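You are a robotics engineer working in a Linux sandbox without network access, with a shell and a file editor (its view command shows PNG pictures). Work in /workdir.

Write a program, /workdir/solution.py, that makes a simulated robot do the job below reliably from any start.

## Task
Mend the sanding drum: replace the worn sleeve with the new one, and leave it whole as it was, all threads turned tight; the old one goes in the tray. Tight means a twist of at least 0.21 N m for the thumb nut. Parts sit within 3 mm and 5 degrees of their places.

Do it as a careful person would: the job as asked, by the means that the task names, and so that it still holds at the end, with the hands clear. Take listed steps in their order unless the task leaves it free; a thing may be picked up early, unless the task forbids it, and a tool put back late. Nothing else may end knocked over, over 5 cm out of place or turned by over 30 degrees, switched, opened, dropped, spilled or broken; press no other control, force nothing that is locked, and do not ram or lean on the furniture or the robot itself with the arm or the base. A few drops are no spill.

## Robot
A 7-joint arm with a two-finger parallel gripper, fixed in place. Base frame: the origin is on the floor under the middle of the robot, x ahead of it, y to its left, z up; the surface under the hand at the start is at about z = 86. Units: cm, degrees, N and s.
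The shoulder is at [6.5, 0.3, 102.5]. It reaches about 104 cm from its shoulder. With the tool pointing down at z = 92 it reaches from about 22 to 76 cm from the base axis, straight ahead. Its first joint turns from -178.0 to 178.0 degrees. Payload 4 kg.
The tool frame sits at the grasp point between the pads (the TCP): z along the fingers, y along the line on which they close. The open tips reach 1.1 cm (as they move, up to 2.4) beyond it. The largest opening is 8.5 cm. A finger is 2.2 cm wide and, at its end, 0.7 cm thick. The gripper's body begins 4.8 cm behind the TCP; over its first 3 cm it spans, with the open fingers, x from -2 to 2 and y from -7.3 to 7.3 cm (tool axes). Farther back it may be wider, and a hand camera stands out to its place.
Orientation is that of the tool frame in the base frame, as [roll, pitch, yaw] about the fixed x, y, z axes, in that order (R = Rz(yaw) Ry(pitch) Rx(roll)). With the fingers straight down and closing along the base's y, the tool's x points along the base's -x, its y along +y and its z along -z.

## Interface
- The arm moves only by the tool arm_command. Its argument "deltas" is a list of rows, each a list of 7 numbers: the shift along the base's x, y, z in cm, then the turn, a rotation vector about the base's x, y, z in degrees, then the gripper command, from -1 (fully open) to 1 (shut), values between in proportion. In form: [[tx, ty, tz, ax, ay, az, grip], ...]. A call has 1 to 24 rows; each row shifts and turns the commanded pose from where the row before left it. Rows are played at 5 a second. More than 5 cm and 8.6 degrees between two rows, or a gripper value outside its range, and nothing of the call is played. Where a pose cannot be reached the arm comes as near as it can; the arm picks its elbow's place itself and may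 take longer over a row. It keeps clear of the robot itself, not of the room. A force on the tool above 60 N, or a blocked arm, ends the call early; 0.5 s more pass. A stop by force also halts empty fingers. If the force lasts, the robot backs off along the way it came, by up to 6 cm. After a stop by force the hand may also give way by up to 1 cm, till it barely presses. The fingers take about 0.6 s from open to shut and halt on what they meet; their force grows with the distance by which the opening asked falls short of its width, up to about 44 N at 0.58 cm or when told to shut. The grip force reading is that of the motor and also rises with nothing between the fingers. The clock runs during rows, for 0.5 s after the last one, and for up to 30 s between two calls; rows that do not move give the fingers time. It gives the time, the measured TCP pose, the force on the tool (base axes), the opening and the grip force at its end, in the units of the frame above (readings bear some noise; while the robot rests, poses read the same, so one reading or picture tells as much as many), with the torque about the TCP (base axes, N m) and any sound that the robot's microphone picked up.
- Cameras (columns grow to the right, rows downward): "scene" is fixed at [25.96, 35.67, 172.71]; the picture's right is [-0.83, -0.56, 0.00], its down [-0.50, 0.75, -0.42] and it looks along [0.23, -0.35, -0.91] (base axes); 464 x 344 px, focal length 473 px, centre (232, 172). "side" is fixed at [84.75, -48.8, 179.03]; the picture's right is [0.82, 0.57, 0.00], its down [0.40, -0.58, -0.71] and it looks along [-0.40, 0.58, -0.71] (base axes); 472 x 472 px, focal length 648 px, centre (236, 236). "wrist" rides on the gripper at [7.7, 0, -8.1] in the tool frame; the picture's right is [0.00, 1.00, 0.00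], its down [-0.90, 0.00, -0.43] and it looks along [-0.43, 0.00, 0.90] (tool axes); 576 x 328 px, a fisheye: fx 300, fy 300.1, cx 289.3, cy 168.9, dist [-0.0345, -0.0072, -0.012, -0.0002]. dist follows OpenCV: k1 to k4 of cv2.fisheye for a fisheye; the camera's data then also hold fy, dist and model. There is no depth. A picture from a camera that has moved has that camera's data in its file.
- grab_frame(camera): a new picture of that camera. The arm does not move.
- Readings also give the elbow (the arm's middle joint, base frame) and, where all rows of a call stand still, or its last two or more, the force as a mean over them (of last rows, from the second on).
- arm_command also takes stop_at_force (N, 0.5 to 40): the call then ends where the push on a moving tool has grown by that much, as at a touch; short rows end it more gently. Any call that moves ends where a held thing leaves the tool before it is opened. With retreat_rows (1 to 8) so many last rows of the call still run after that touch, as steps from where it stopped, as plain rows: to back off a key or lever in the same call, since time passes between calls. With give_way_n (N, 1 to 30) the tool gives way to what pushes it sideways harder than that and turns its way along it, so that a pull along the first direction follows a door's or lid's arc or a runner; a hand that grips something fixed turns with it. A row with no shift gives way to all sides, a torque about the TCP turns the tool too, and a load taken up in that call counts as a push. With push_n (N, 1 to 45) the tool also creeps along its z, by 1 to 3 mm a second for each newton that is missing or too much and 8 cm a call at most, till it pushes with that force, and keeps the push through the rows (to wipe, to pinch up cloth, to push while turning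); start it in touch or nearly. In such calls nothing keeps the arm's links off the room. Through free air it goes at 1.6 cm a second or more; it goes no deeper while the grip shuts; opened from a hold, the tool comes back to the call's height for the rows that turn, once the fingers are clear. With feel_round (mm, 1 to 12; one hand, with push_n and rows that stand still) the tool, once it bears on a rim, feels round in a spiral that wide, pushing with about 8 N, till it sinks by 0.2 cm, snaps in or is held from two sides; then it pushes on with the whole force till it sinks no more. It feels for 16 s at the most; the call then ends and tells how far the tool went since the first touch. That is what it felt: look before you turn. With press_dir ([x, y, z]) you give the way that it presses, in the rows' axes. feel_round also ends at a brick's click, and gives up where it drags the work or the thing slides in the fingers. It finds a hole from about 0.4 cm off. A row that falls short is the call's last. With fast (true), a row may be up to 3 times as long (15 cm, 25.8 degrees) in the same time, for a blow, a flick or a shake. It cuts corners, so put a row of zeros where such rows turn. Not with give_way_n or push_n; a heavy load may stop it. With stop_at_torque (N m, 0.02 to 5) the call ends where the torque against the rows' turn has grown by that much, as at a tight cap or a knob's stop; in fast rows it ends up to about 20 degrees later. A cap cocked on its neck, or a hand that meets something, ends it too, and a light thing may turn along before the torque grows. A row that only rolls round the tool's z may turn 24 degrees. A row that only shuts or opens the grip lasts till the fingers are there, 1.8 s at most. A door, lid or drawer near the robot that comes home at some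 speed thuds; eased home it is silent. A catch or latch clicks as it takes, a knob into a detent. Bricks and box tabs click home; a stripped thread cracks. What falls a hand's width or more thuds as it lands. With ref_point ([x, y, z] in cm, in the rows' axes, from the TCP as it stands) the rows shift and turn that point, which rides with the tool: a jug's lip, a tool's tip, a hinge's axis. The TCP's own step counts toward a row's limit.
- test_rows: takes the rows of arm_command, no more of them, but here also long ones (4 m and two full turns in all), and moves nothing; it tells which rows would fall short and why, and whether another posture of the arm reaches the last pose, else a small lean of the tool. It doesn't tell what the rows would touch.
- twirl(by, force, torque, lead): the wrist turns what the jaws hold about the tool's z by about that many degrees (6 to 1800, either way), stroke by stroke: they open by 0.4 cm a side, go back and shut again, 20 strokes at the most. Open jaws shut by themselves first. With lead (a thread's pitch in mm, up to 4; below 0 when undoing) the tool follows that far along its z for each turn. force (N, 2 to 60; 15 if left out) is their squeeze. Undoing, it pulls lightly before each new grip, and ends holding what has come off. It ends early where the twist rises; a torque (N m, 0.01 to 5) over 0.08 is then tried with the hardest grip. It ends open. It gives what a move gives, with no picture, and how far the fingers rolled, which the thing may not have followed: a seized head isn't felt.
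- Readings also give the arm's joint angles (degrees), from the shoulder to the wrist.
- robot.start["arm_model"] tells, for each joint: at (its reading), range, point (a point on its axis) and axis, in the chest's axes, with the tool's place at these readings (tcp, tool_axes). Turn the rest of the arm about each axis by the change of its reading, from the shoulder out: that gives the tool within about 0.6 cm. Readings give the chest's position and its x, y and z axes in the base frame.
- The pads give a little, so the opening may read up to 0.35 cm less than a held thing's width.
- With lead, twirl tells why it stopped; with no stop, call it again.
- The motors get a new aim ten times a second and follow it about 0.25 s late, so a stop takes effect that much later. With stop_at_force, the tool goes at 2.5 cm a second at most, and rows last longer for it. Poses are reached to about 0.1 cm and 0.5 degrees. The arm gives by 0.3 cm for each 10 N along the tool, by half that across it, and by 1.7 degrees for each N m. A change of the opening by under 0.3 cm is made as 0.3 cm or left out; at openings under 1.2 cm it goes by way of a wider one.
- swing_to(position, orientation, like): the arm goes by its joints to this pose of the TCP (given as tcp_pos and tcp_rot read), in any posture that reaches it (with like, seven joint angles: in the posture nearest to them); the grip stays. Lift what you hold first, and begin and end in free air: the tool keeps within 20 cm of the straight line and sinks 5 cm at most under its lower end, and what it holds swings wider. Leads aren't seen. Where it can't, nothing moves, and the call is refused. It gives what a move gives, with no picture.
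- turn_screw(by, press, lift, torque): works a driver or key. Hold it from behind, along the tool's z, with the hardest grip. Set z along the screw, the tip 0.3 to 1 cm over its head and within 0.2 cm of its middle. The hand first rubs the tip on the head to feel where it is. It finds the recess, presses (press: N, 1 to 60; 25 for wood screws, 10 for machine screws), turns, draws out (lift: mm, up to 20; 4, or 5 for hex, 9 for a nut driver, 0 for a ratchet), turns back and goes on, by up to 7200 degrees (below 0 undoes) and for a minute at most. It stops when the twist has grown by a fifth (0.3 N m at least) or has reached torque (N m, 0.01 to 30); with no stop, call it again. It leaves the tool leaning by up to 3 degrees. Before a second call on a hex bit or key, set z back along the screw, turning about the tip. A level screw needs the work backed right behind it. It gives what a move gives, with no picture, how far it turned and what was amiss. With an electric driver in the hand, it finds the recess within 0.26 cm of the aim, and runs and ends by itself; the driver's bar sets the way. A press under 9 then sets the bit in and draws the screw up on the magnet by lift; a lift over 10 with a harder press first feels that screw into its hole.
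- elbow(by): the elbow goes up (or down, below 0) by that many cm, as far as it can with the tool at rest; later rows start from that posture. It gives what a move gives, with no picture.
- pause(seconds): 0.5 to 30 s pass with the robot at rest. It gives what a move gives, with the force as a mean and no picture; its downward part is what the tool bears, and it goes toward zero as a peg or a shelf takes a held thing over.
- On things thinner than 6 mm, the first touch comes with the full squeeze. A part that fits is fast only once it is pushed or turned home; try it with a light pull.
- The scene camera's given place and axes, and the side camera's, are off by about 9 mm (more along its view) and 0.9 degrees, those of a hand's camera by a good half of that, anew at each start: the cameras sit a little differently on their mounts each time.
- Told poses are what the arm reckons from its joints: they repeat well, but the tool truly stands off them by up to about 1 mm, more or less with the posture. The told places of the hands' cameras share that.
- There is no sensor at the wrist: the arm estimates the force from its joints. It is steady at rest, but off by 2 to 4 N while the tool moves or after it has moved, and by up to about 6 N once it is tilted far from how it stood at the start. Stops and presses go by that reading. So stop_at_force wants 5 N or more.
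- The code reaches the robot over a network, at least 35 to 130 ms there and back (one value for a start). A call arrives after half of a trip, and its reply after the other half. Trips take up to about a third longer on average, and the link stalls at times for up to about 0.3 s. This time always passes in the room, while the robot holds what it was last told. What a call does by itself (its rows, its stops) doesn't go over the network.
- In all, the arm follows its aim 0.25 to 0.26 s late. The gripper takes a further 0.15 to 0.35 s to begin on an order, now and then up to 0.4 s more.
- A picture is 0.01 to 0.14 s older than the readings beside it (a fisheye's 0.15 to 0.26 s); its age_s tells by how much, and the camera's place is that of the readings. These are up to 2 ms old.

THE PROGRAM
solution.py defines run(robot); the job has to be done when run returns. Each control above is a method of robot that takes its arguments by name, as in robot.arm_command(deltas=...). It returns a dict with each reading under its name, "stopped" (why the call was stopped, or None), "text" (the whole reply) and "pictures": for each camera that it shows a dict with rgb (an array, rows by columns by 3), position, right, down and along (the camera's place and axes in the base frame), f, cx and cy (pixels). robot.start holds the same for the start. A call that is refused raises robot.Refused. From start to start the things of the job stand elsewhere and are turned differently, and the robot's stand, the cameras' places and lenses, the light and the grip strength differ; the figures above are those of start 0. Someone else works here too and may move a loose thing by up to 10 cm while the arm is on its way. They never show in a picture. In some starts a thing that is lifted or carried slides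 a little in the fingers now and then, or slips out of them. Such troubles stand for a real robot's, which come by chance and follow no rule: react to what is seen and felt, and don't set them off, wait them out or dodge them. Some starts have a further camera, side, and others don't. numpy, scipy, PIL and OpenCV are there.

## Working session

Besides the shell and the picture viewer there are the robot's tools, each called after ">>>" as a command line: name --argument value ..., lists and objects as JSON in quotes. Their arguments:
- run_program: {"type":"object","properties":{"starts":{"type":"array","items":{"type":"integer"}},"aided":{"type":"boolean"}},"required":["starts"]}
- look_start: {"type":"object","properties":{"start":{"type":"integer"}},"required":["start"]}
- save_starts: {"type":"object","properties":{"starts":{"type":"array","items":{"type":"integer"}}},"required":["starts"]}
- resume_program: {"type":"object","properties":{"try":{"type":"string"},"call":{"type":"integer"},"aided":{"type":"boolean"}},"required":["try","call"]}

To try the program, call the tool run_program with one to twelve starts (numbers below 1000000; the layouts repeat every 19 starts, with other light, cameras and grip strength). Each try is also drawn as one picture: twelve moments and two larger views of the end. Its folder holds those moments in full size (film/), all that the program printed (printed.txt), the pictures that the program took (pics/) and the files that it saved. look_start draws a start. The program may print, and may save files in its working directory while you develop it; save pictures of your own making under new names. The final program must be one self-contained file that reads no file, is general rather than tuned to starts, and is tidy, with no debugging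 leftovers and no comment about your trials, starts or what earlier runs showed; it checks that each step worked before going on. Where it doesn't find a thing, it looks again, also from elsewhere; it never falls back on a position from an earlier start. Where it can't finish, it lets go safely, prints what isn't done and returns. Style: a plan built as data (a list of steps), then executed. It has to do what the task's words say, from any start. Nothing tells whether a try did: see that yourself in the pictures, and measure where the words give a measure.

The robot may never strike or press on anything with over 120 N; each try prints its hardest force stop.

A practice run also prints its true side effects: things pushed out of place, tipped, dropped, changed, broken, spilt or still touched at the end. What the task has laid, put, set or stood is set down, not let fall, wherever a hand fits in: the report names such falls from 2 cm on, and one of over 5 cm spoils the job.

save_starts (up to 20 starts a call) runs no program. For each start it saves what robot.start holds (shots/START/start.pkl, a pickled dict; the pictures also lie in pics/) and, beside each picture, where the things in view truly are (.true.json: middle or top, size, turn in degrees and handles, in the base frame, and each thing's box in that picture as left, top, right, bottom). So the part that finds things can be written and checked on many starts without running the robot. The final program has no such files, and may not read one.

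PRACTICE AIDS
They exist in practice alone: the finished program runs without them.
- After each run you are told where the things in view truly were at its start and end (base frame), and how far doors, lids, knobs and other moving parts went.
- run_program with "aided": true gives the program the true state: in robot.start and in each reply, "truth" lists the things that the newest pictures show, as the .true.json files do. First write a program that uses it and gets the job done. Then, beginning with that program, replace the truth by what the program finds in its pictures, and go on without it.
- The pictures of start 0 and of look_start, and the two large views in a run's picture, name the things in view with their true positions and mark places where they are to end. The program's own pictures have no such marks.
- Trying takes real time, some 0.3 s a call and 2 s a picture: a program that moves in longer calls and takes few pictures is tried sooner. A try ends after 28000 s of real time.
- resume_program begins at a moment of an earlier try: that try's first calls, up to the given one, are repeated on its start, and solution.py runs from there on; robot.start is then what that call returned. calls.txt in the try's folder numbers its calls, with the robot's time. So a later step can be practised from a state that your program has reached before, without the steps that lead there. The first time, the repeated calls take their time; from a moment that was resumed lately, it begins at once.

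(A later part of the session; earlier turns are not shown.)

View /workdir/runs/017_start8/film.png

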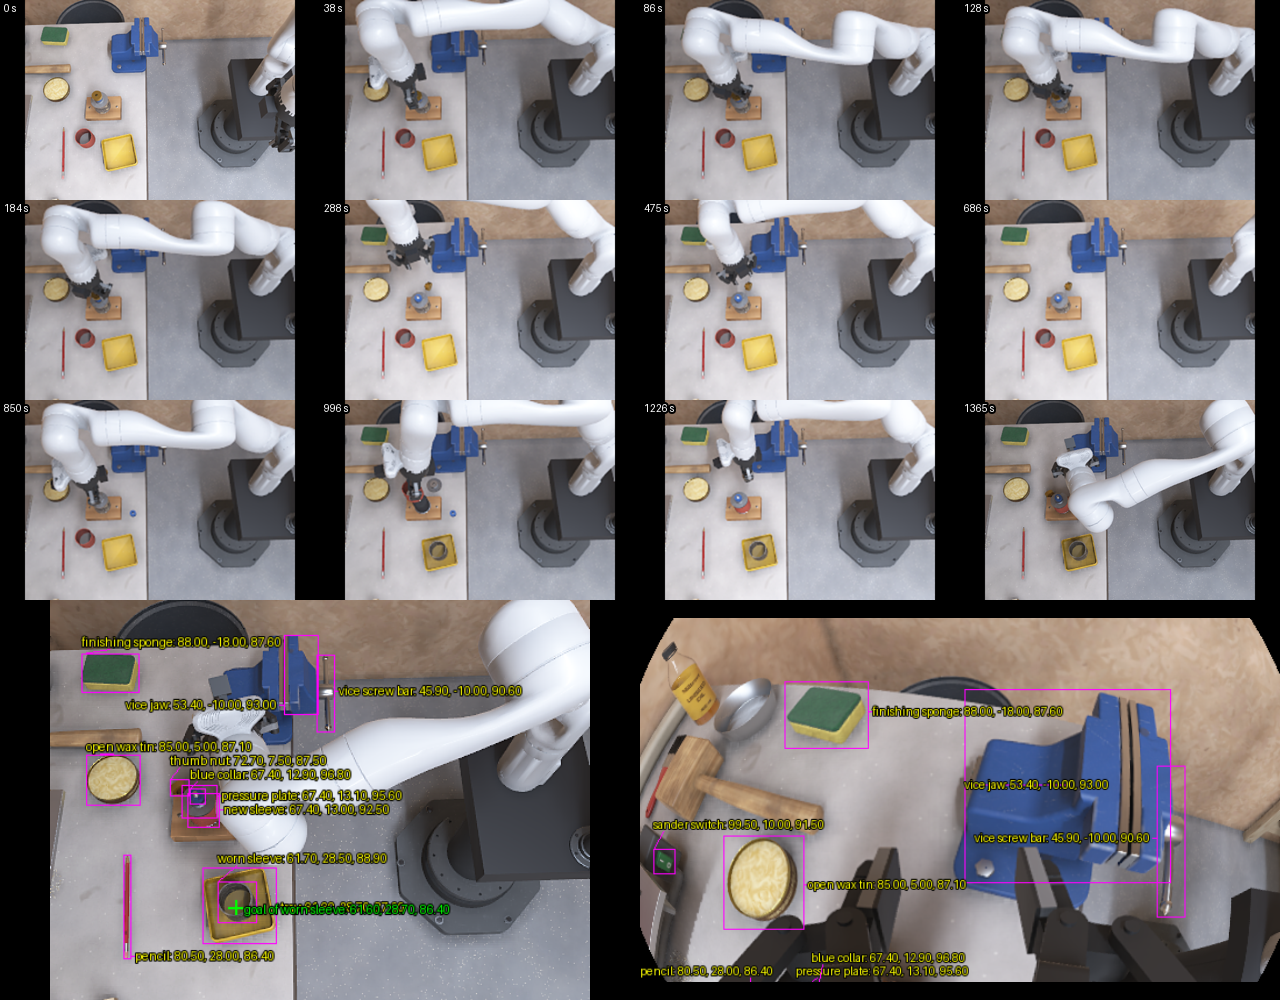

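```bash
cd /workdir && wc -l src/*.py && cat build.sh && cat src/a_parts.py && cat src/c_arm.py
```

```text
  144 src/a_parts.py
  397 src/b_vision.py
  210 src/c_arm.py
  766 src/d_job.py
 1517 total
#!/bin/bash
cd /workdir
if [ "$1" = final ]; then cat src/[a-d]_*.py | grep -v '^\s*log(' > solution.py
else cat src/[a-d]_*.py dev/hooks.py $1 > solution.py; fi
python3 -c "import ast;ast.parse(open('solution.py').read())"
"""Mend the sanding drum: swap its worn sleeve for the new one and put it together again.

The job is the list PLAN at the end of this file. Every step looks with the hand camera, acts,
and checks its result. Lengths are in cm, angles in degrees, forces in N, twists in N m.
"""
from dataclasses import dataclass

import cv2
import numpy as np
from scipy import ndimage
from scipy.optimize import least_squares
from scipy.spatial.transform import Rotation

# ------------------------------------------------------------------------------------ the things

UP = np.array([0.0, 0.0, 1.0])
LEVEL = np.eye(3)[:2]
BENCH = 86.0
BLOCK_TOP = BENCH + 2.8
DRUM_TOP = BENCH + 9.0
SPINDLE_TOP = BENCH + 12.45
TRAY_SIDE, TRAY_RIM, TRAY_FLOOR = 10.5, BENCH + 2.5, BENCH + 0.4
THREAD_START = SPINDLE_TOP - 0.3
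THREAD_PITCH = 0.125
TIGHT = 0.21


class Trouble(Exception):
    """An attempt at a step did not work out."""


def unit(v):
    return v / (np.linalg.norm(v, axis=-1, keepdims=True) + 1e-12)


def bearing(degrees):
    return np.array([np.cos(np.radians(degrees)), np.sin(np.radians(degrees)), 0.0])


def apart(a, b):
    """The level distance between places."""
    return np.linalg.norm(np.asarray(a)[..., :2] - np.asarray(b)[:2], axis=-1)


def wrapped(degrees, middle=0.0):
    """The same angle, within half a turn of `middle`."""
    return middle + (degrees - middle + 180) % 360 - 180


@dataclass
class Pose:
    """Where a part is: the middle of its foot, and the direction from foot to top."""
    foot: np.ndarray
    axis: np.ndarray

    @property
    def tilt(self):
        return np.degrees(np.arccos(np.clip(self.axis[2], -1, 1)))

    @property
    def stands(self):
        return self.tilt < 20

    def pitch(self, heading):
        """How far the top leans over toward this heading."""
        return np.degrees(np.arctan2(self.axis @ bearing(heading), self.axis[2]))


def upright(xy, z):
    return Pose(np.array([xy[0], xy[1], z], float), UP)


@dataclass(frozen=True)
class Part:
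    """A turned part: a stack of cylinders with a bore through it."""
    name: str
    tiers: tuple    # (radius, from, to) of each cylinder, measured from the foot
    bore: float     # radius of the hole
    colour: str
    rests: tuple    # the tilts at which it can lie on a level floor
    seat: float     # height of the foot when the part is in place on the drum
    tips: float     # how far above the foot the fingertips end in a grip
    squeeze: float  # how much narrower than the part the fingers are told to close

    @property
    def height(self):
        return self.tiers[-1][2]

    @property
    def radius(self):
        return max(self.tiers)[0]

    @property
    def width(self):
        """The diameter by which it is gripped while it stands upright."""
        return 2 * self.tiers[-1][0]

    @property
    def plain(self):
        """Whether it is a plain tube, which has no top of its own."""
        return len(self.tiers) == 1

    @property
    def leans(self):
        """Some tilts at which it may lean on something."""
        return (25, 55) if self.plain else (20, 40, 65, 115, 140, 160)

    def middle(self, pose):
        return pose.foot + pose.axis * self.height / 2

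    def lowest(self, pose):
        slant = np.linalg.norm(pose.axis[:2])
        return pose.foot[2] + min(at * pose.axis[2] - r * slant for r, *ends in self.tiers for at in ends)

    def resting(self, xy, floor, tilt=0, heading=0):
        """Its pose on a floor with its middle over xy, and its top tilted toward `heading`."""
        axis = np.cos(np.radians(tilt)) * UP + np.sin(np.radians(tilt)) * bearing(heading)
        foot = np.array([xy[0], xy[1], 0]) - axis * self.height / 2
        return Pose(foot + (floor - self.lowest(Pose(foot, axis))) * UP, axis)

    def readings(self, pose):
        """The ways to read a pose, since a plain tube may be taken either way up."""
        ways = [pose, Pose(pose.foot + self.height * pose.axis, -pose.axis)] if self.plain else [pose]
        return [way for way in ways if way.stands] or ways


NUT = Part("thumb nut", ((0.9, 0, 0.7), (1.57, 0.7, 1.9)), 0.42, "brass", (0, 44, 90, 180), BENCH + 11.4, 0.3, 1.0)
COLLAR = Part("blue collar", ((1.1, 0, 1.1),), 0.43, "blue", (0, 90), BENCH + 10.3, 0.2, 1.0)
PLATE = Part("pressure plate", ((2.8, 0, 0.4), (1.4, 0.4, 1.3)), 0.42, "steel", (0, 180), DRUM_TOP, 0.6, 1.0)
WORN = Part("worn sleeve", ((2.74, 0, 5.0),), 2.5, "brown", (0, 90), BENCH + 4.0, 3.1, 0.45)
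NEW = Part("new sleeve", ((2.74, 0, 5.0),), 2.5, "red", (0, 90), BENCH + 4.0, 3.1, 0.45)


@dataclass
class Tray:
    middle: np.ndarray
    heading: float

    def depth(self, places):
        """How far inside the tray's outer wall these places lie; below zero outside it."""
        sides = np.array([bearing(self.heading), bearing(self.heading + 90)])[:, :2]
        return TRAY_SIDE / 2 - abs((np.asarray(places)[..., :2] - self.middle) @ sides.T).max(-1)


# --------------------------------------------------------------------------------------- the arm

OPEN = 8.5
TRAVEL = SPINDLE_TOP + 6.8  # at this height whatever the hand holds clears the spindle
GIVE = 0.03                 # how far the arm gives along the tool for each newton
ELBOW_LOW = BENCH + 38      # an elbow below this is raised, to keep the upper arm off tall things


def attitude(heading, lean):
    """The tool pointing down with its camera toward `heading`; `lean` swings the fingers toward that side."""
    return Rotation.from_euler("ZYX", [heading, -lean, 180], degrees=True)


def tip_reach(gap):
    """How far the fingertips stand beyond the TCP; they swing on their links as they close."""
    return np.sqrt(5.715 ** 2 - (gap / 2 - 0.55) ** 2) - 3.25


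def hand_shape(gap):
    """Points on the outside of the fingers, the gripper's body, the wrist and the camera, in tool axes."""
    half, tip = gap / 2, tip_reach(gap)
    finger = [(x, half + out, tip - back) for x in (0, 1.1) for out, back in ((0, 0), (0.7, 0), (1.1, 1), (1.5, 2))]
    body = [(1.6, half + 2.7, tip - 4), (0, half + 2.7, tip - 4), (2, max(5.5, half + 3.1), -4.8),
            (2, 3.5, -4.8), (2, 0, -4.8), (4, 3.5, -7.8)]
    wrist = [(4 if z > -13 else 4.7) * bearing(turn) + z * UP for turn in (0, 45, 90) for z in np.arange(-7.8, -33, -3)]
    camera = [(x, y, -6.3) for x in (6, 8, 10) for y in (-2, 0, 2)]
    mirrored = [(sx * x, sy * y, z) for x, y, z in finger + body + wrist for sx in (-1, 1) for sy in (-1, 1)]
    return np.array(mirrored + camera)


def grip_place(part, pose, heading, lean):
    """Where the TCP has to be for the pads to take the part, with the fingertips clear of what it rests on."""
    if pose.stands:
        anchor, lowest = pose.foot + (part.tips + 0.7) * UP, pose.foot[2] + part.tips
    else:
        anchor, lowest = pose.foot + np.mean(max(part.tiers)[1:]) * pose.axis, part.lowest(pose) + 0.2
    fingers = attitude(heading, lean).apply(UP)
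    tips = anchor + 0.7 * fingers
    tips[2] = max(tips[2], lowest + 1.1 * abs(np.sin(np.radians(lean))))
    return tips - tip_reach(part.width if pose.stands else 2 * part.radius) * fingers


class Arm:
    """Moves to absolute poses. Keeps the newest reading, and `aim`, the pose that the robot is told to hold."""

    def __init__(self, robot):
        self.robot = robot
        self.mount = np.zeros(6)
        self.took(robot.start)
        self.asked_gap = self.gap
        model, chest = robot.start["arm_model"], np.array(robot.start["chest position"])
        joints = np.array(model["point"])
        self.shoulder = chest + [*joints[0, :2], joints[1, 2]]
        self.upper, self.fore = np.linalg.norm(joints[[3, 5]] - joints[[1, 3]], axis=1)
        self.hand = np.linalg.norm(model["tcp"] - joints[5])

    def took(self, reply):
        self.reply = reply
        self.place = np.array(reply["tcp_pos"], float)
        self.turn = Rotation.from_euler("xyz", reply["tcp_rot"], degrees=True)
        self.gap = reply["finger_gap"]
        self.aim = self.place, self.turn
        return reply

    @property
    def heading(self):
        """Counted on from the arm's own direction, as far as the wrist is wound."""
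        return wrapped(self.aim[1].as_euler("ZYX", degrees=True)[0],
                       self.azimuth(self.place) + self.reply["joint angles"][6])

    @property
    def lean(self):
        return -self.aim[1].as_euler("ZYX", degrees=True)[1]

    @property
    def grips(self):
        return self.reply["gripper_force"] > 5

    def azimuth(self, place):
        return np.degrees(np.arctan2(place[1] - self.shoulder[1], place[0] - self.shoulder[0]))

    def reaches(self, place, fingers):
        """Whether the arm, elbow up, gets there with the fingers pointing that way and room left in its joints."""
        wrist = place - self.hand * fingers - self.shoulder
        span = np.linalg.norm(wrist)
        if not 0.45 < span / (self.upper + self.fore) < 0.985:
            return False
        dip = np.arccos((self.fore ** 2 + span ** 2 - self.upper ** 2) / (2 * self.fore * span))
        rise = np.arcsin(wrist[2] / span) - dip
        forearm = np.cos(rise) * unit(wrist * [1, 1, 0]) + np.sin(rise) * UP
        return forearm @ fingers > np.cos(np.radians(110))

    def gets_down_to(self, place, fingers):
        return self.reaches(place, fingers) and self.reaches(np.array([*place[:2], TRAVEL]), fingers)

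    def play(self, rows, **options):
        """Plays rows of (shift, turn) with the present grip; gives why it stopped, or None."""
        grip = float(np.clip(1 - 2 * self.asked_gap / OPEN, -1, 1))
        for first in range(0, len(rows), 24):
            chunk = np.array(rows[first:first + 24], float)
            (start, turn), shift = self.aim, chunk[:, :3].sum(0)
            reply = self.took(self.robot.arm_command(deltas=[[*row, grip] for row in chunk.tolist()], **options))
            if reply["stopped"]:
                if "line" in reply["stopped"] and np.allclose(chunk[:, 3:], 0):
                    self.aim = start + unit(shift) * (unit(shift) @ (self.place - start)), self.turn
                return reply["stopped"]
            if "out of reach" in reply["text"]:
                return "out of reach"
            for row in chunk:
                turn = Rotation.from_rotvec(row[3:], degrees=True) * turn
            if (turn * self.turn.inv()).magnitude() > np.radians(2):
                turn = self.turn
            if "push_n" in options:
                self.aim = self.place - GIVE * options["push_n"] * UP, turn
            else:
                self.aim = start + shift, turn
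        return None

    def move(self, place, heading=None, lean=0, pace=3.0, **options):
        """Goes in a straight line, `pace` cm a row, then rests. Gives why it stopped, or None."""
        start, turn = self.aim
        here = np.array([self.heading, self.lean])
        there = here if heading is None else np.array([heading, lean])
        skew = (turn * attitude(*here).inv()).as_rotvec(degrees=True)
        lengths = np.linalg.norm(place - start) / pace, np.linalg.norm(there - here) / 6, np.linalg.norm(skew) / 2
        shares = np.linspace(0, 1, int(max(lengths)) + 2)
        turns = [turn if heading is None else
                 Rotation.from_rotvec((1 - share) * skew, degrees=True) * attitude(*here + share * (there - here))
                 for share in shares]
        rows = [[*(place - start) * shares[1], *(b * a.inv()).as_rotvec(degrees=True)]
                for a, b in zip(turns, turns[1:])]
        return self.play(rows + [[0] * 6] * 2, **options)

    def glide(self, place, heading, lean):
        """A long move. Where the hand leans far the elbow sinks, so it goes in legs and raises it between them."""
        here, there = np.array([*self.aim[0], self.heading, self.lean]), np.array([*place, heading, lean])
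        legs = 1 if max(lean, self.lean) < 30 else int(max(abs(there - here) / [8, 8, 8, 25, 15])) + 1
        for pose in np.linspace(here, there, legs + 1)[1:]:
            stopped = self.move(pose[:3], *pose[3:])
            if stopped:
                return stopped
            if self.reply["elbow"][2] < ELBOW_LOW:
                self.took(self.robot.elbow(by=20))
        return None

    def go(self, place, heading=None, lean=0, pace=3.0):
        """A move through free air, which has to arrive."""
        stopped = self.move(place, heading, lean, pace)
        miss = np.linalg.norm(self.place - place)
        if miss > 0.3:
            self.aim = self.place, self.aim[1]
        if stopped or miss > 0.8:
            raise Trouble(f"the arm did not arrive ({stopped or 'it fell short'})")

    def go_exactly(self, place, heading, lean):
        """The joints stick on small shifts, so the last stretch is repeated from above till it ends on the spot."""
        self.go(place, heading, lean, pace=1.5)
        for _ in range(6):
            if apart(self.place, place) < 0.045:
                return
            back, down = [*0.7 * (place - self.place)[:2], 0.5, 0, 0, 0], [0, 0, -0.25, 0, 0, 0]
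            stopped = self.play([back, [0] * 6, down, down, [0] * 6])
            if stopped:
                raise Trouble(f"the arm did not arrive ({stopped})")

    def roll(self, heading, place=None, step=24, **options):
        """Turns the upright tool about its own axis, on its way to `place`. Gives why it stopped, or None."""
        start, turn = self.aim
        count = max(int(np.ceil(abs(heading - self.heading) / step)), 1)
        square = [0, 0, 0, *(attitude(self.heading, 0) * turn.inv()).as_rotvec(degrees=True)]
        row = np.array([*(np.zeros(3) if place is None else place - start), 0, 0, heading - self.heading]) / count
        return self.play([square] + [row] * count + [[0] * 6] * 2, **options)

    def at_height(self, z):
        return np.array([*self.aim[0][:2], z])

    def lower(self, z, force=8, pace=0.5):
        """Straight down to z, or till something bears. Gives whether something did."""
        goal, touched_at = self.at_height(z), None
        while stopped := self.move(goal, pace=pace, stop_at_force=force):
            if "force" not in stopped:
                raise Trouble(f"the arm did not arrive ({stopped})")
            if touched_at is not None and touched_at - self.place[2] < 0.2:
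                return True
            touched_at, pace = self.place[2], min(pace, 0.2)
        return self.place[2] > z + (0.35 if touched_at is None else 0.15)

    def rise(self, z, pace=2.0):
        if self.aim[0][2] < z - 0.2:
            self.go(self.at_height(z), pace=pace)

    def fingers(self, gap):
        if gap != self.asked_gap:
            self.asked_gap = gap
            self.play([[0] * 6] * 3)

    def swing(self, place, heading, lean):
        """Goes there by the joints, into the posture with the elbow up and the wrist unwound."""
        azimuth = self.azimuth(place)
        self.took(self.robot.swing_to(
            position=[float(v) for v in place],
            orientation=[float(v) for v in attitude(heading, lean).as_euler("xyz", degrees=True)],
            like=[float(azimuth), 20, 0, 70, 0, 70, float(heading - azimuth)]))
        self.aim = place, attitude(heading, lean)

    def look(self):
        self.view = View(self.robot.grab_frame(camera="wrist")["pictures"]["wrist"], self.mount)
        return self.view
```

```bash
cd /workdir && sed -n 1,420p src/d_job.py
```

```text
# --------------------------------------------------------------------------------------- the job

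STROKE = 240                        # how far the hand turns the nut with one grip
STROKES = 15                        # more than the thread is long
LEAD = THREAD_PITCH * STROKE / 360  # how far the nut travels in a stroke
TWIST = 1.5 * TIGHT                 # the twist that is asked for, since the wrist reads it only roughly
PLAY = 1.6                          # how much wider than a part the fingers open to get round it
HEADINGS = np.arange(-150, 151, 15)
LEANS = np.arange(-35, 76, 10)


class Job:
    """What is known about the bench, and the steps that the plan is made of."""

    def __init__(self, robot):
        self.arm = Arm(robot)
        self.axis = None     # of the drum, as (x, y)
        self.relief = None
        self.tray = None
        self.poses = {}      # where each part that is not in the hand was last seen
        self.lost = set()    # parts that are no longer there
        self.fallen = set()  # parts that have to be stood on a free spot before they are used
        self.tried = []      # the grips (place, heading) that have been tried on fallen parts
        self.held = None
        self.in_hand = None  # the held part's pose in tool axes

    # -- getting about

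    def travel(self, place, heading, lean):
        """Up, across above everything, and down to `place` if that is lower."""
        arm = self.arm
        near = apart(place, arm.place) < 1.2 and abs(heading - arm.heading) < 5 and abs(lean - arm.lean) < 3
        arm.rise(place[2] if near else TRAVEL)
        above = np.array([*place[:2], max(place[2], arm.aim[0][2] if near else TRAVEL)])
        stopped = arm.glide(above, heading, lean)
        if stopped == "out of reach":
            halfway = arm.shoulder + 46 * bearing(arm.azimuth(place)) + 8 * UP
            for leg in (halfway, arm.heading, 0), (halfway, heading, 0), (above, heading, lean):
                stopped = arm.glide(*leg)
        if stopped:
            raise Trouble(f"the arm did not arrive ({stopped})")
        if place[2] < above[2] - 0.2 and arm.lower(place[2], force=12):
            raise Trouble("something is in the way")

    def over_drum(self):
        self.travel(np.array([*self.axis, TRAVEL]), self.arm.azimuth(self.axis), 0)

    def vantage(self, xy, height=38.0):
        """A pose from which the camera looks straight down on xy, or as near to that as the arm gets."""
        arm = self.arm
        heading = arm.azimuth(xy)
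        place = np.array([*xy[:2], BENCH + height - 10.6]) - 3.5 * bearing(heading)
        toward = 1 if apart(place, arm.shoulder) < 50 else -1
        for _ in range(50):
            if arm.reaches(place, attitude(heading, 25).apply(UP)):
                break
            place = place + toward * bearing(heading)
        return place, heading, 25

    def overview(self, xy, height=38.0):
        self.travel(*self.vantage(xy, height))
        view = self.arm.look()
        if self.relief:
            self.relief.add(view)
        return view

    def sweep(self):
        """Places to look down on that cover the bench before the arm, from the middle outward."""
        fan = [(52, 15), (42, 15), (62, 15), (55, 40), (55, -10), (42, 45), (42, -20), (66, 35), (66, -10),
               (55, 70), (55, -45)]
        return [(self.arm.shoulder + radius * bearing(azimuth))[:2] for radius, azimuth in fan]

    def on_drum(self, part):
        pose = self.poses.get(part)
        return pose is not None and apart(pose.foot, self.axis) < 0.6 and pose.foot[2] > BLOCK_TOP + 0.5

    def heights(self, without=None):
        """A map of how high things stand, with the known ones entered as they are."""
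        heights, grid = self.relief.heights(), self.relief.grid
        loose = {part: pose for part, pose in self.poses.items() if part not in self.lost and not self.on_drum(part)}
        heights[(apart(grid, self.axis) < 7.5) & (heights > BLOCK_TOP)] = BLOCK_TOP
        for part, pose in loose.items():
            under = apart(grid, part.middle(pose)) < part.radius + 0.8
            heights[under] = np.minimum(heights[under], round(part.lowest(pose), 1))
        if self.tray:
            depth = self.tray.depth(grid)
            heights[(depth > -2.5) & (heights > BENCH) | (depth > -0.3)] = TRAY_RIM
            heights[depth > 0.7] = TRAY_FLOOR
        for part, pose in loose.items():
            if part is not without:
                middle = part.middle(pose)
                heights[apart(grid, middle) < part.radius + 0.3] = 2 * middle[2] - part.lowest(pose)
        heights[apart(grid, self.axis) < PLATE.radius + 0.2] = DRUM_TOP + 0.4
        heights[apart(grid, self.axis) < NUT.radius + 0.2] = NUT.seat + NUT.height
        return heights

    def wary(self, heights):
        """The same map with a margin round everything, and with whatever may overhang."""
        return ndimage.maximum_filter(np.where(self.relief.overhung(), np.maximum(heights, TRAVEL), heights), 5)

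    def room(self, heights, points):
        """How high each point is above what stands under it on the bench."""
        cells = np.round((points[:, :2] - self.relief.grid[0, 0, :2]) / Relief.STEP).astype(int)
        under = heights[tuple(np.clip(cells, 0, len(heights) - 1).T)]
        return np.where(under > TRAY_FLOOR, np.clip(points[:, 2] - under, -2, 0.4), 0.4)

    def roomiest(self, part, gap, options):
        """Of options (cost, place, heading, lean, ...), the one that is best for its room round the hand.

        The fingertips may come down where the map is in doubt, since they go by touch; the rest may not.
        """
        arm = self.arm
        heights = self.heights(without=part)
        wary = self.wary(heights)
        shape = hand_shape(gap)
        tips, camera = shape[:, 2] > -1, shape[:, 0] > 5
        best, most = None, -np.inf
        for cost, *option in options:
            place, heading, lean = option[:3]
            turn = attitude(heading, lean).as_matrix()
            if not arm.gets_down_to(place, turn[:, 2]):
                continue
            points = place + shape @ turn.T
            room, margin = self.room(heights, points), self.room(wary, points)
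            if room[~tips].min() < -0.8 or np.any(room[apart(points, self.axis) < WORN.radius] < 0):
                continue
            score = (2 * room.min() + 15 * room[tips].mean() + 0.5 * margin[~camera].min() + margin[camera].mean()
                     - cost - 0.002 * abs(heading - arm.azimuth(place)) - 0.002 * abs(heading - arm.heading))
            if score > most:
                best, most = option, score
        if best is None:
            raise Trouble(f"there is no room for the hand at the {part.name}")
        return best

    def opening(self, part):
        """How wide the fingers open to get round the part."""
        if part in self.fallen:
            return min(np.hypot(2 * part.radius, part.height) + 1.3, OPEN)
        return part.width + PLAY

    def grips_for(self, part, pose):
        """Ways (cost, heading, lean, pose) to take the part: from above, or so that it can be turned upright."""
        ahead = self.arm.azimuth(pose.foot)
        for way in part.readings(pose):
            for heading in ahead + HEADINGS:
                for lean in (0, 8, 16, 24, 32):
                    regrip = lean > 0 and part is NUT and part not in self.fallen
                    yield 0.04 * lean + 3 * regrip + (0 if way.stands else 10), heading, lean, way
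            if way.stands:
                continue
            along = wrapped(np.degrees(np.arctan2(way.axis[1], way.axis[0])) + np.array([0, 180]), ahead)
            for heading in ahead + HEADINGS if way.tilt > 160 else np.clip(along, ahead - 168, ahead + 168):
                for lean in LEANS[:-1]:
                    needed = wrapped(lean + way.pitch(heading), 20)
                    release = np.clip(needed, LEANS[0], LEANS[-1])
                    yield (lean ** 2 + release ** 2) / 5000 + 0.08 * abs(needed - release), heading, lean, way

    def best_grip(self, part, pose):
        """The tool's place, heading and lean for taking the part, and the pose in which that grip reads it."""
        options = []
        for cost, heading, lean, way in self.grips_for(part, pose):
            place = grip_place(part, way, heading, lean)
            cost += sum(3 for xy, other in self.tried
                        if apart(xy, pose.foot) < 2 and abs(wrapped(2 * (heading - other))) < 40)
            options += [(cost + 2.5 * abs(shift), place + shift * bearing(heading), heading, lean, way)
                        for shift in (0, -0.6, 0.6)]
        return self.roomiest(part, self.opening(part), options)

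    # -- finding things

    def find_drum(self):
        """Finds the thumb nut, then views it all round to fix both the drum's axis and the camera's mounting."""
        arm = self.arm
        arm.swing(*self.vantage(self.sweep()[0]))
        arm.fingers(OPEN)
        for xy in self.sweep():
            far = self.overview(xy)
            seen = spot(far, NUT, NUT.seat, xy, 26)
            if seen:
                above = self.overview(seen[1].foot)
                seen = spot(above, NUT, NUT.seat, seen[1].foot, 4)
            if seen and seen[0] > 0.55:
                break
        else:
            raise Trouble("the drum is not in sight")
        guess = seen[1].foot
        heading = arm.azimuth(guess)
        views, poses = [], []
        for turn, clear, aside in [(0, 6.5, 0), (-90, 6.5, 0), (-90, 3.8, 0), (0, 3.8, -4), (0, 3.8, 4),
                                   (90, 3.8, 0), (90, 6.5, 0), (0, 3.8, 0)]:
            arm.go(guess + (NUT.height + clear) * UP + aside * bearing(heading + 90), heading + turn)
            view = arm.look()
            seen = spot(view, NUT, NUT.seat, guess, 2.5)
            if seen:
                views.append(view)
                poses.append(seen[1])
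        if len(views) < 6:
            raise Trouble("the thumb nut was not made out from close by")
        mount, axis, misfit = calibrate(views, poses)
        if misfit > 0.04:
            raise Trouble("the views of the thumb nut do not agree")
        arm.mount, self.axis, self.relief = mount, axis, Relief(axis)
        for view in [far, above, *views]:
            view.remount(mount)
            self.relief.add(view)
        self.poses = {part: upright(axis, part.seat) for part in (NUT, COLLAR, PLATE, WORN)}

    def by_drum(self, beyond, left):
        """A place near the drum, as the arm sees it."""
        ahead = self.arm.azimuth(self.axis)
        return self.axis + (beyond * bearing(ahead) + left * bearing(ahead + 90))[:2]

    def survey(self):
        """Learns what stands round the drum, and finds the tray and the new sleeve."""
        near = [self.by_drum(*offset) for offset in ((0, -13), (-17, -22), (-20, 8), (0, 15))]
        for index, xy in enumerate(near + self.sweep()):
            view = self.overview(xy)
            if index < len(near) - 1:
                continue
            self.tray = spot_tray(view, xy, 26) or self.tray
            sleeve = spot(view, NEW, BENCH, xy, 28)
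            if sleeve:
                self.poses[NEW] = sleeve[1]
            if self.tray and NEW in self.poses:
                return
        raise Trouble("the tray or the new sleeve is not in sight")

    def find_tray(self):
        """Ends with a view of the tray from above."""
        for xy in [self.tray.middle, *self.sweep()]:
            tray = spot_tray(self.overview(xy), xy, 24)
            if tray and apart(tray.middle, xy) > 4:
                tray = spot_tray(self.overview(tray.middle), tray.middle, 12)
            if tray:
                self.tray = tray
                return
        raise Trouble("the tray is not in sight")

    def doubt(self, part, pose):
        """How much less likely it is the part, for lying where something else of its colour may be."""
        xy = part.middle(pose)
        if apart(xy, self.axis) < WORN.radius + 0.3 and xy[2] < DRUM_TOP:
            return 1.0
        if part.bore > 1 or apart(xy, self.axis) < 6.5:
            return 0.0
        if self.tray.depth(xy) > -1.5:
            return 0.15 * (part is NUT)
        return 0.15 * (not self.relief.was_bare(xy, part.radius + 1))

    def sight(self, view, part, xy, reach):
        """The loose part's likeliest pose near xy, whatever it rests on and however it lies; or None."""
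        floor = TRAY_FLOOR if self.tray.depth(xy) > 0 else BENCH

        def ways():
            if part not in self.fallen:
                yield rests_near(view, part, floor, xy, reach, (0,))
            yield rests_near(view, part, floor, xy, reach, part.rests)
            for ledge, radius in (BLOCK_TOP, 6.5), (DRUM_TOP + 0.4, 3):
                if part.bore < 1 and apart(xy, self.axis) < reach + radius:
                    area = (xy, reach) if reach < radius else (self.axis, radius)
                    yield [(score, pose) for score, pose in rests_near(view, part, ledge, *area, part.rests)
                           if 2 < apart(part.middle(pose), self.axis) < radius]
            if part in self.fallen:
                yield propped_near(view, part, xy, reach)

        found = []
        for way in ways():
            found += [(score - self.doubt(part, pose), pose) for score, pose in way]
            if likeliest(found, 0.72 if part in self.fallen else 0.6):
                break
        score, pose = likeliest(found, 0.42 if reach > 15 else 0.48) or (0, None)
        log("sight", part.name, reach, score, pose and (part.middle(pose), round(pose.tilt), round(np.degrees(np.arctan2(*pose.axis[1::-1])))))
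        return pose

    def look_on_drum(self, part):
        """The part's pose if it is on the drum, at any height; else None. Ends with the hand above the drum."""
        self.over_drum()
        view = self.arm.look()
        poses = [upright(self.axis, z) for z in np.arange(part.seat - 0.3, SPINDLE_TOP + 0.1, 0.1)]
        scores = [likeness(view, part, pose, hollow=False) for pose in poses]
        z = fit(view, part, poses[np.argmax(scores)], [UP], reaches=(1.5, 1.5)).foot[2]
        log("on drum", part.name, max(scores), z - part.seat)
        if max(scores) < 0.38:
            return None
        return upright(self.axis, part.seat if z - part.seat < (0.5 if part.bore > 1 else 0.2) else z)

    def close_look(self, part, guess):
        """Goes above where the part would be gripped, and gives its pose if it is seen there; else None."""
        for _ in range(3):
            xy = part.middle(guess)
            self.poses[part] = guess
            self.lost.discard(part)
            try:
                place, heading, lean, _ = self.best_grip(part, upright(xy, part.lowest(guess)))
            except Trouble:
                return None
            self.travel(place + 6 * UP, heading, lean)
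            view = self.arm.look()
            guess = self.sight(view, part, xy, 1.5) or self.sight(view, part, xy, 12)
            if guess is None or apart(part.middle(guess), xy) < 1:
                return guess
        return None

    def locate(self, part):
        """Looks for a part where it was last seen, then all round. Ends with the open hand above it."""
        last = self.poses[part]
        self.arm.fingers(part.width + PLAY)
        round_about = [last.foot + 11 * bearing(self.arm.azimuth(last.foot) + turn) for turn in (180, 90, -90)]

        def looks():
            if self.on_drum(part) or part in self.lost and apart(last.foot, self.axis) < 3:
                yield self.look_on_drum(part)
            elif part not in self.lost:
                yield self.close_look(part, last)
            for xy in [last.foot, *round_about, *self.sweep()]:
                self.lost.add(part)
                view = self.overview(xy, 32)
                self.tray = spot_tray(view, xy, 20) or self.tray
                guess = self.sight(view, part, xy, 22)
                yield guess and self.close_look(part, guess)
            yield self.look_on_drum(part)

        pose = next(filter(None, looks()), None)
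        self.poses[part] = pose or last
        if pose is None:
            self.lost.add(part)
            self.fallen.add(part)
            raise Trouble(f"the {part.name} is not to be seen within reach")
        self.lost.discard(part)
        if self.on_drum(part):
            self.fallen.discard(part)
        elif not pose.stands:
            self.fallen.add(part)
        return pose

    # -- holding things

    def carried(self):
        """The held part's pose as it was last measured in the hand."""
        arm = self.arm
        return Pose(arm.place + arm.turn.apply(self.in_hand.foot), arm.turn.apply(self.in_hand.axis))

    def carry(self, part, pose):
        back = self.arm.turn.inv()
        self.held, self.in_hand = part, Pose(back.apply(pose.foot - self.arm.place), back.apply(pose.axis))
        self.poses.pop(part, None)

    def upright_lean(self):
        """The lean of the hand at which the held part stands upright, if leaning can bring that about."""
        arm = self.arm
        if abs(self.in_hand.axis[1]) > 0.5:
            return arm.lean
        return wrapped(arm.lean + self.carried().pitch(arm.heading), 20)

    def pinch(self, part):
        """Closes the fingers on the part; a fallen one may be met across or by its faces."""
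        arm = self.arm
        fallen = part in self.fallen
        for width in (2 * part.radius, part.height) if fallen else (part.width,):
            arm.fingers(max(width - part.squeeze, 0.5))
            if arm.grips and (fallen or abs(arm.gap - width) < 0.35):
                return
        arm.fingers(self.opening(part))
        raise Trouble(f"the fingers did not close on the {part.name}")

    def close_on(self, part, pose):
        """Grips the part, which the fingers stand round, and notes how it sits between them."""
        arm = self.arm
        self.pinch(part)
        sideways = arm.turn.apply([0, 1, 0])
        pose = Pose(pose.foot - ((part.middle(pose) - arm.place) @ sideways) * sideways, pose.axis)
        self.carry(part, pose if part in self.fallen else fit(arm.look(), part, pose, LEVEL))

    def check_hold(self):
        """Measures the held part anew, since it may have slid, and gives its pose."""
        arm, part, pose = self.arm, self.held, self.carried()
        if not arm.grips:
            raise Trouble(f"the {part.name} has slipped out of the fingers")
        if part in self.fallen:
            return pose
        view = arm.look()
        ahead, sideways, _ = arm.turn.as_matrix().T

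        def score(candidate):
            return edge_likeness(view, part, candidate)

        kept = fit(view, part, pose, [ahead, sideways], reaches=(2.5, 1.5))
        starts = [Pose(pose.foot - drop * UP + shift * ahead, pose.axis)
                  for drop in np.arange(-0.4, 2, 0.2) for shift in (-0.4, -0.2, 0, 0.2, 0.4)]
        slid = max((fit(view, part, start, np.eye(3), [sideways]) for start in (pose, max(starts, key=score))), key=score)
        steady = np.linalg.norm(kept.foot - pose.foot) < 0.2 and score(kept) > score(slid) - 0.15
        found = kept if steady else slid
        log("hold", part.name, "steady" if steady else "SLID", score(kept), arm.turn.inv().apply(kept.foot - pose.foot), "free", score(slid), arm.turn.inv().apply(slid.foot - pose.foot), slid.pitch(arm.heading), "foot", found.foot)
        if score(found) > 0.3:
            self.carry(part, found)
        return self.carried()

    def held_squarely(self):
        """Whether the hold is good for working at the spindle; the nut has to turn with the wrist."""
        lean = self.upright_lean()
        if self.held in self.fallen or self.held is NUT and (abs(lean) > 4 or abs(self.in_hand.foot[0]) > 0.25):
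            return False
        return -4 <= lean < 40 and abs(self.arm.gap - self.held.width) < 0.4

    def let_go(self):
        part, pose = self.held, self.carried()
        self.arm.fingers(min(self.arm.gap + PLAY, OPEN))
        self.poses[part], self.held = pose, None

    def take_stock(self):
        """After trouble: notes a part that has left the hand as lost, and lets go of what is fast on the drum."""
        if self.held and not self.arm.grips:
            self.poses[self.held] = self.carried()
            self.lost.add(self.held)
            self.fallen.add(self.held)
            self.held = None
        elif self.arm.grips and not self.held:
            self.arm.fingers(min(self.arm.gap + PLAY, OPEN))

    # -- taking things
```

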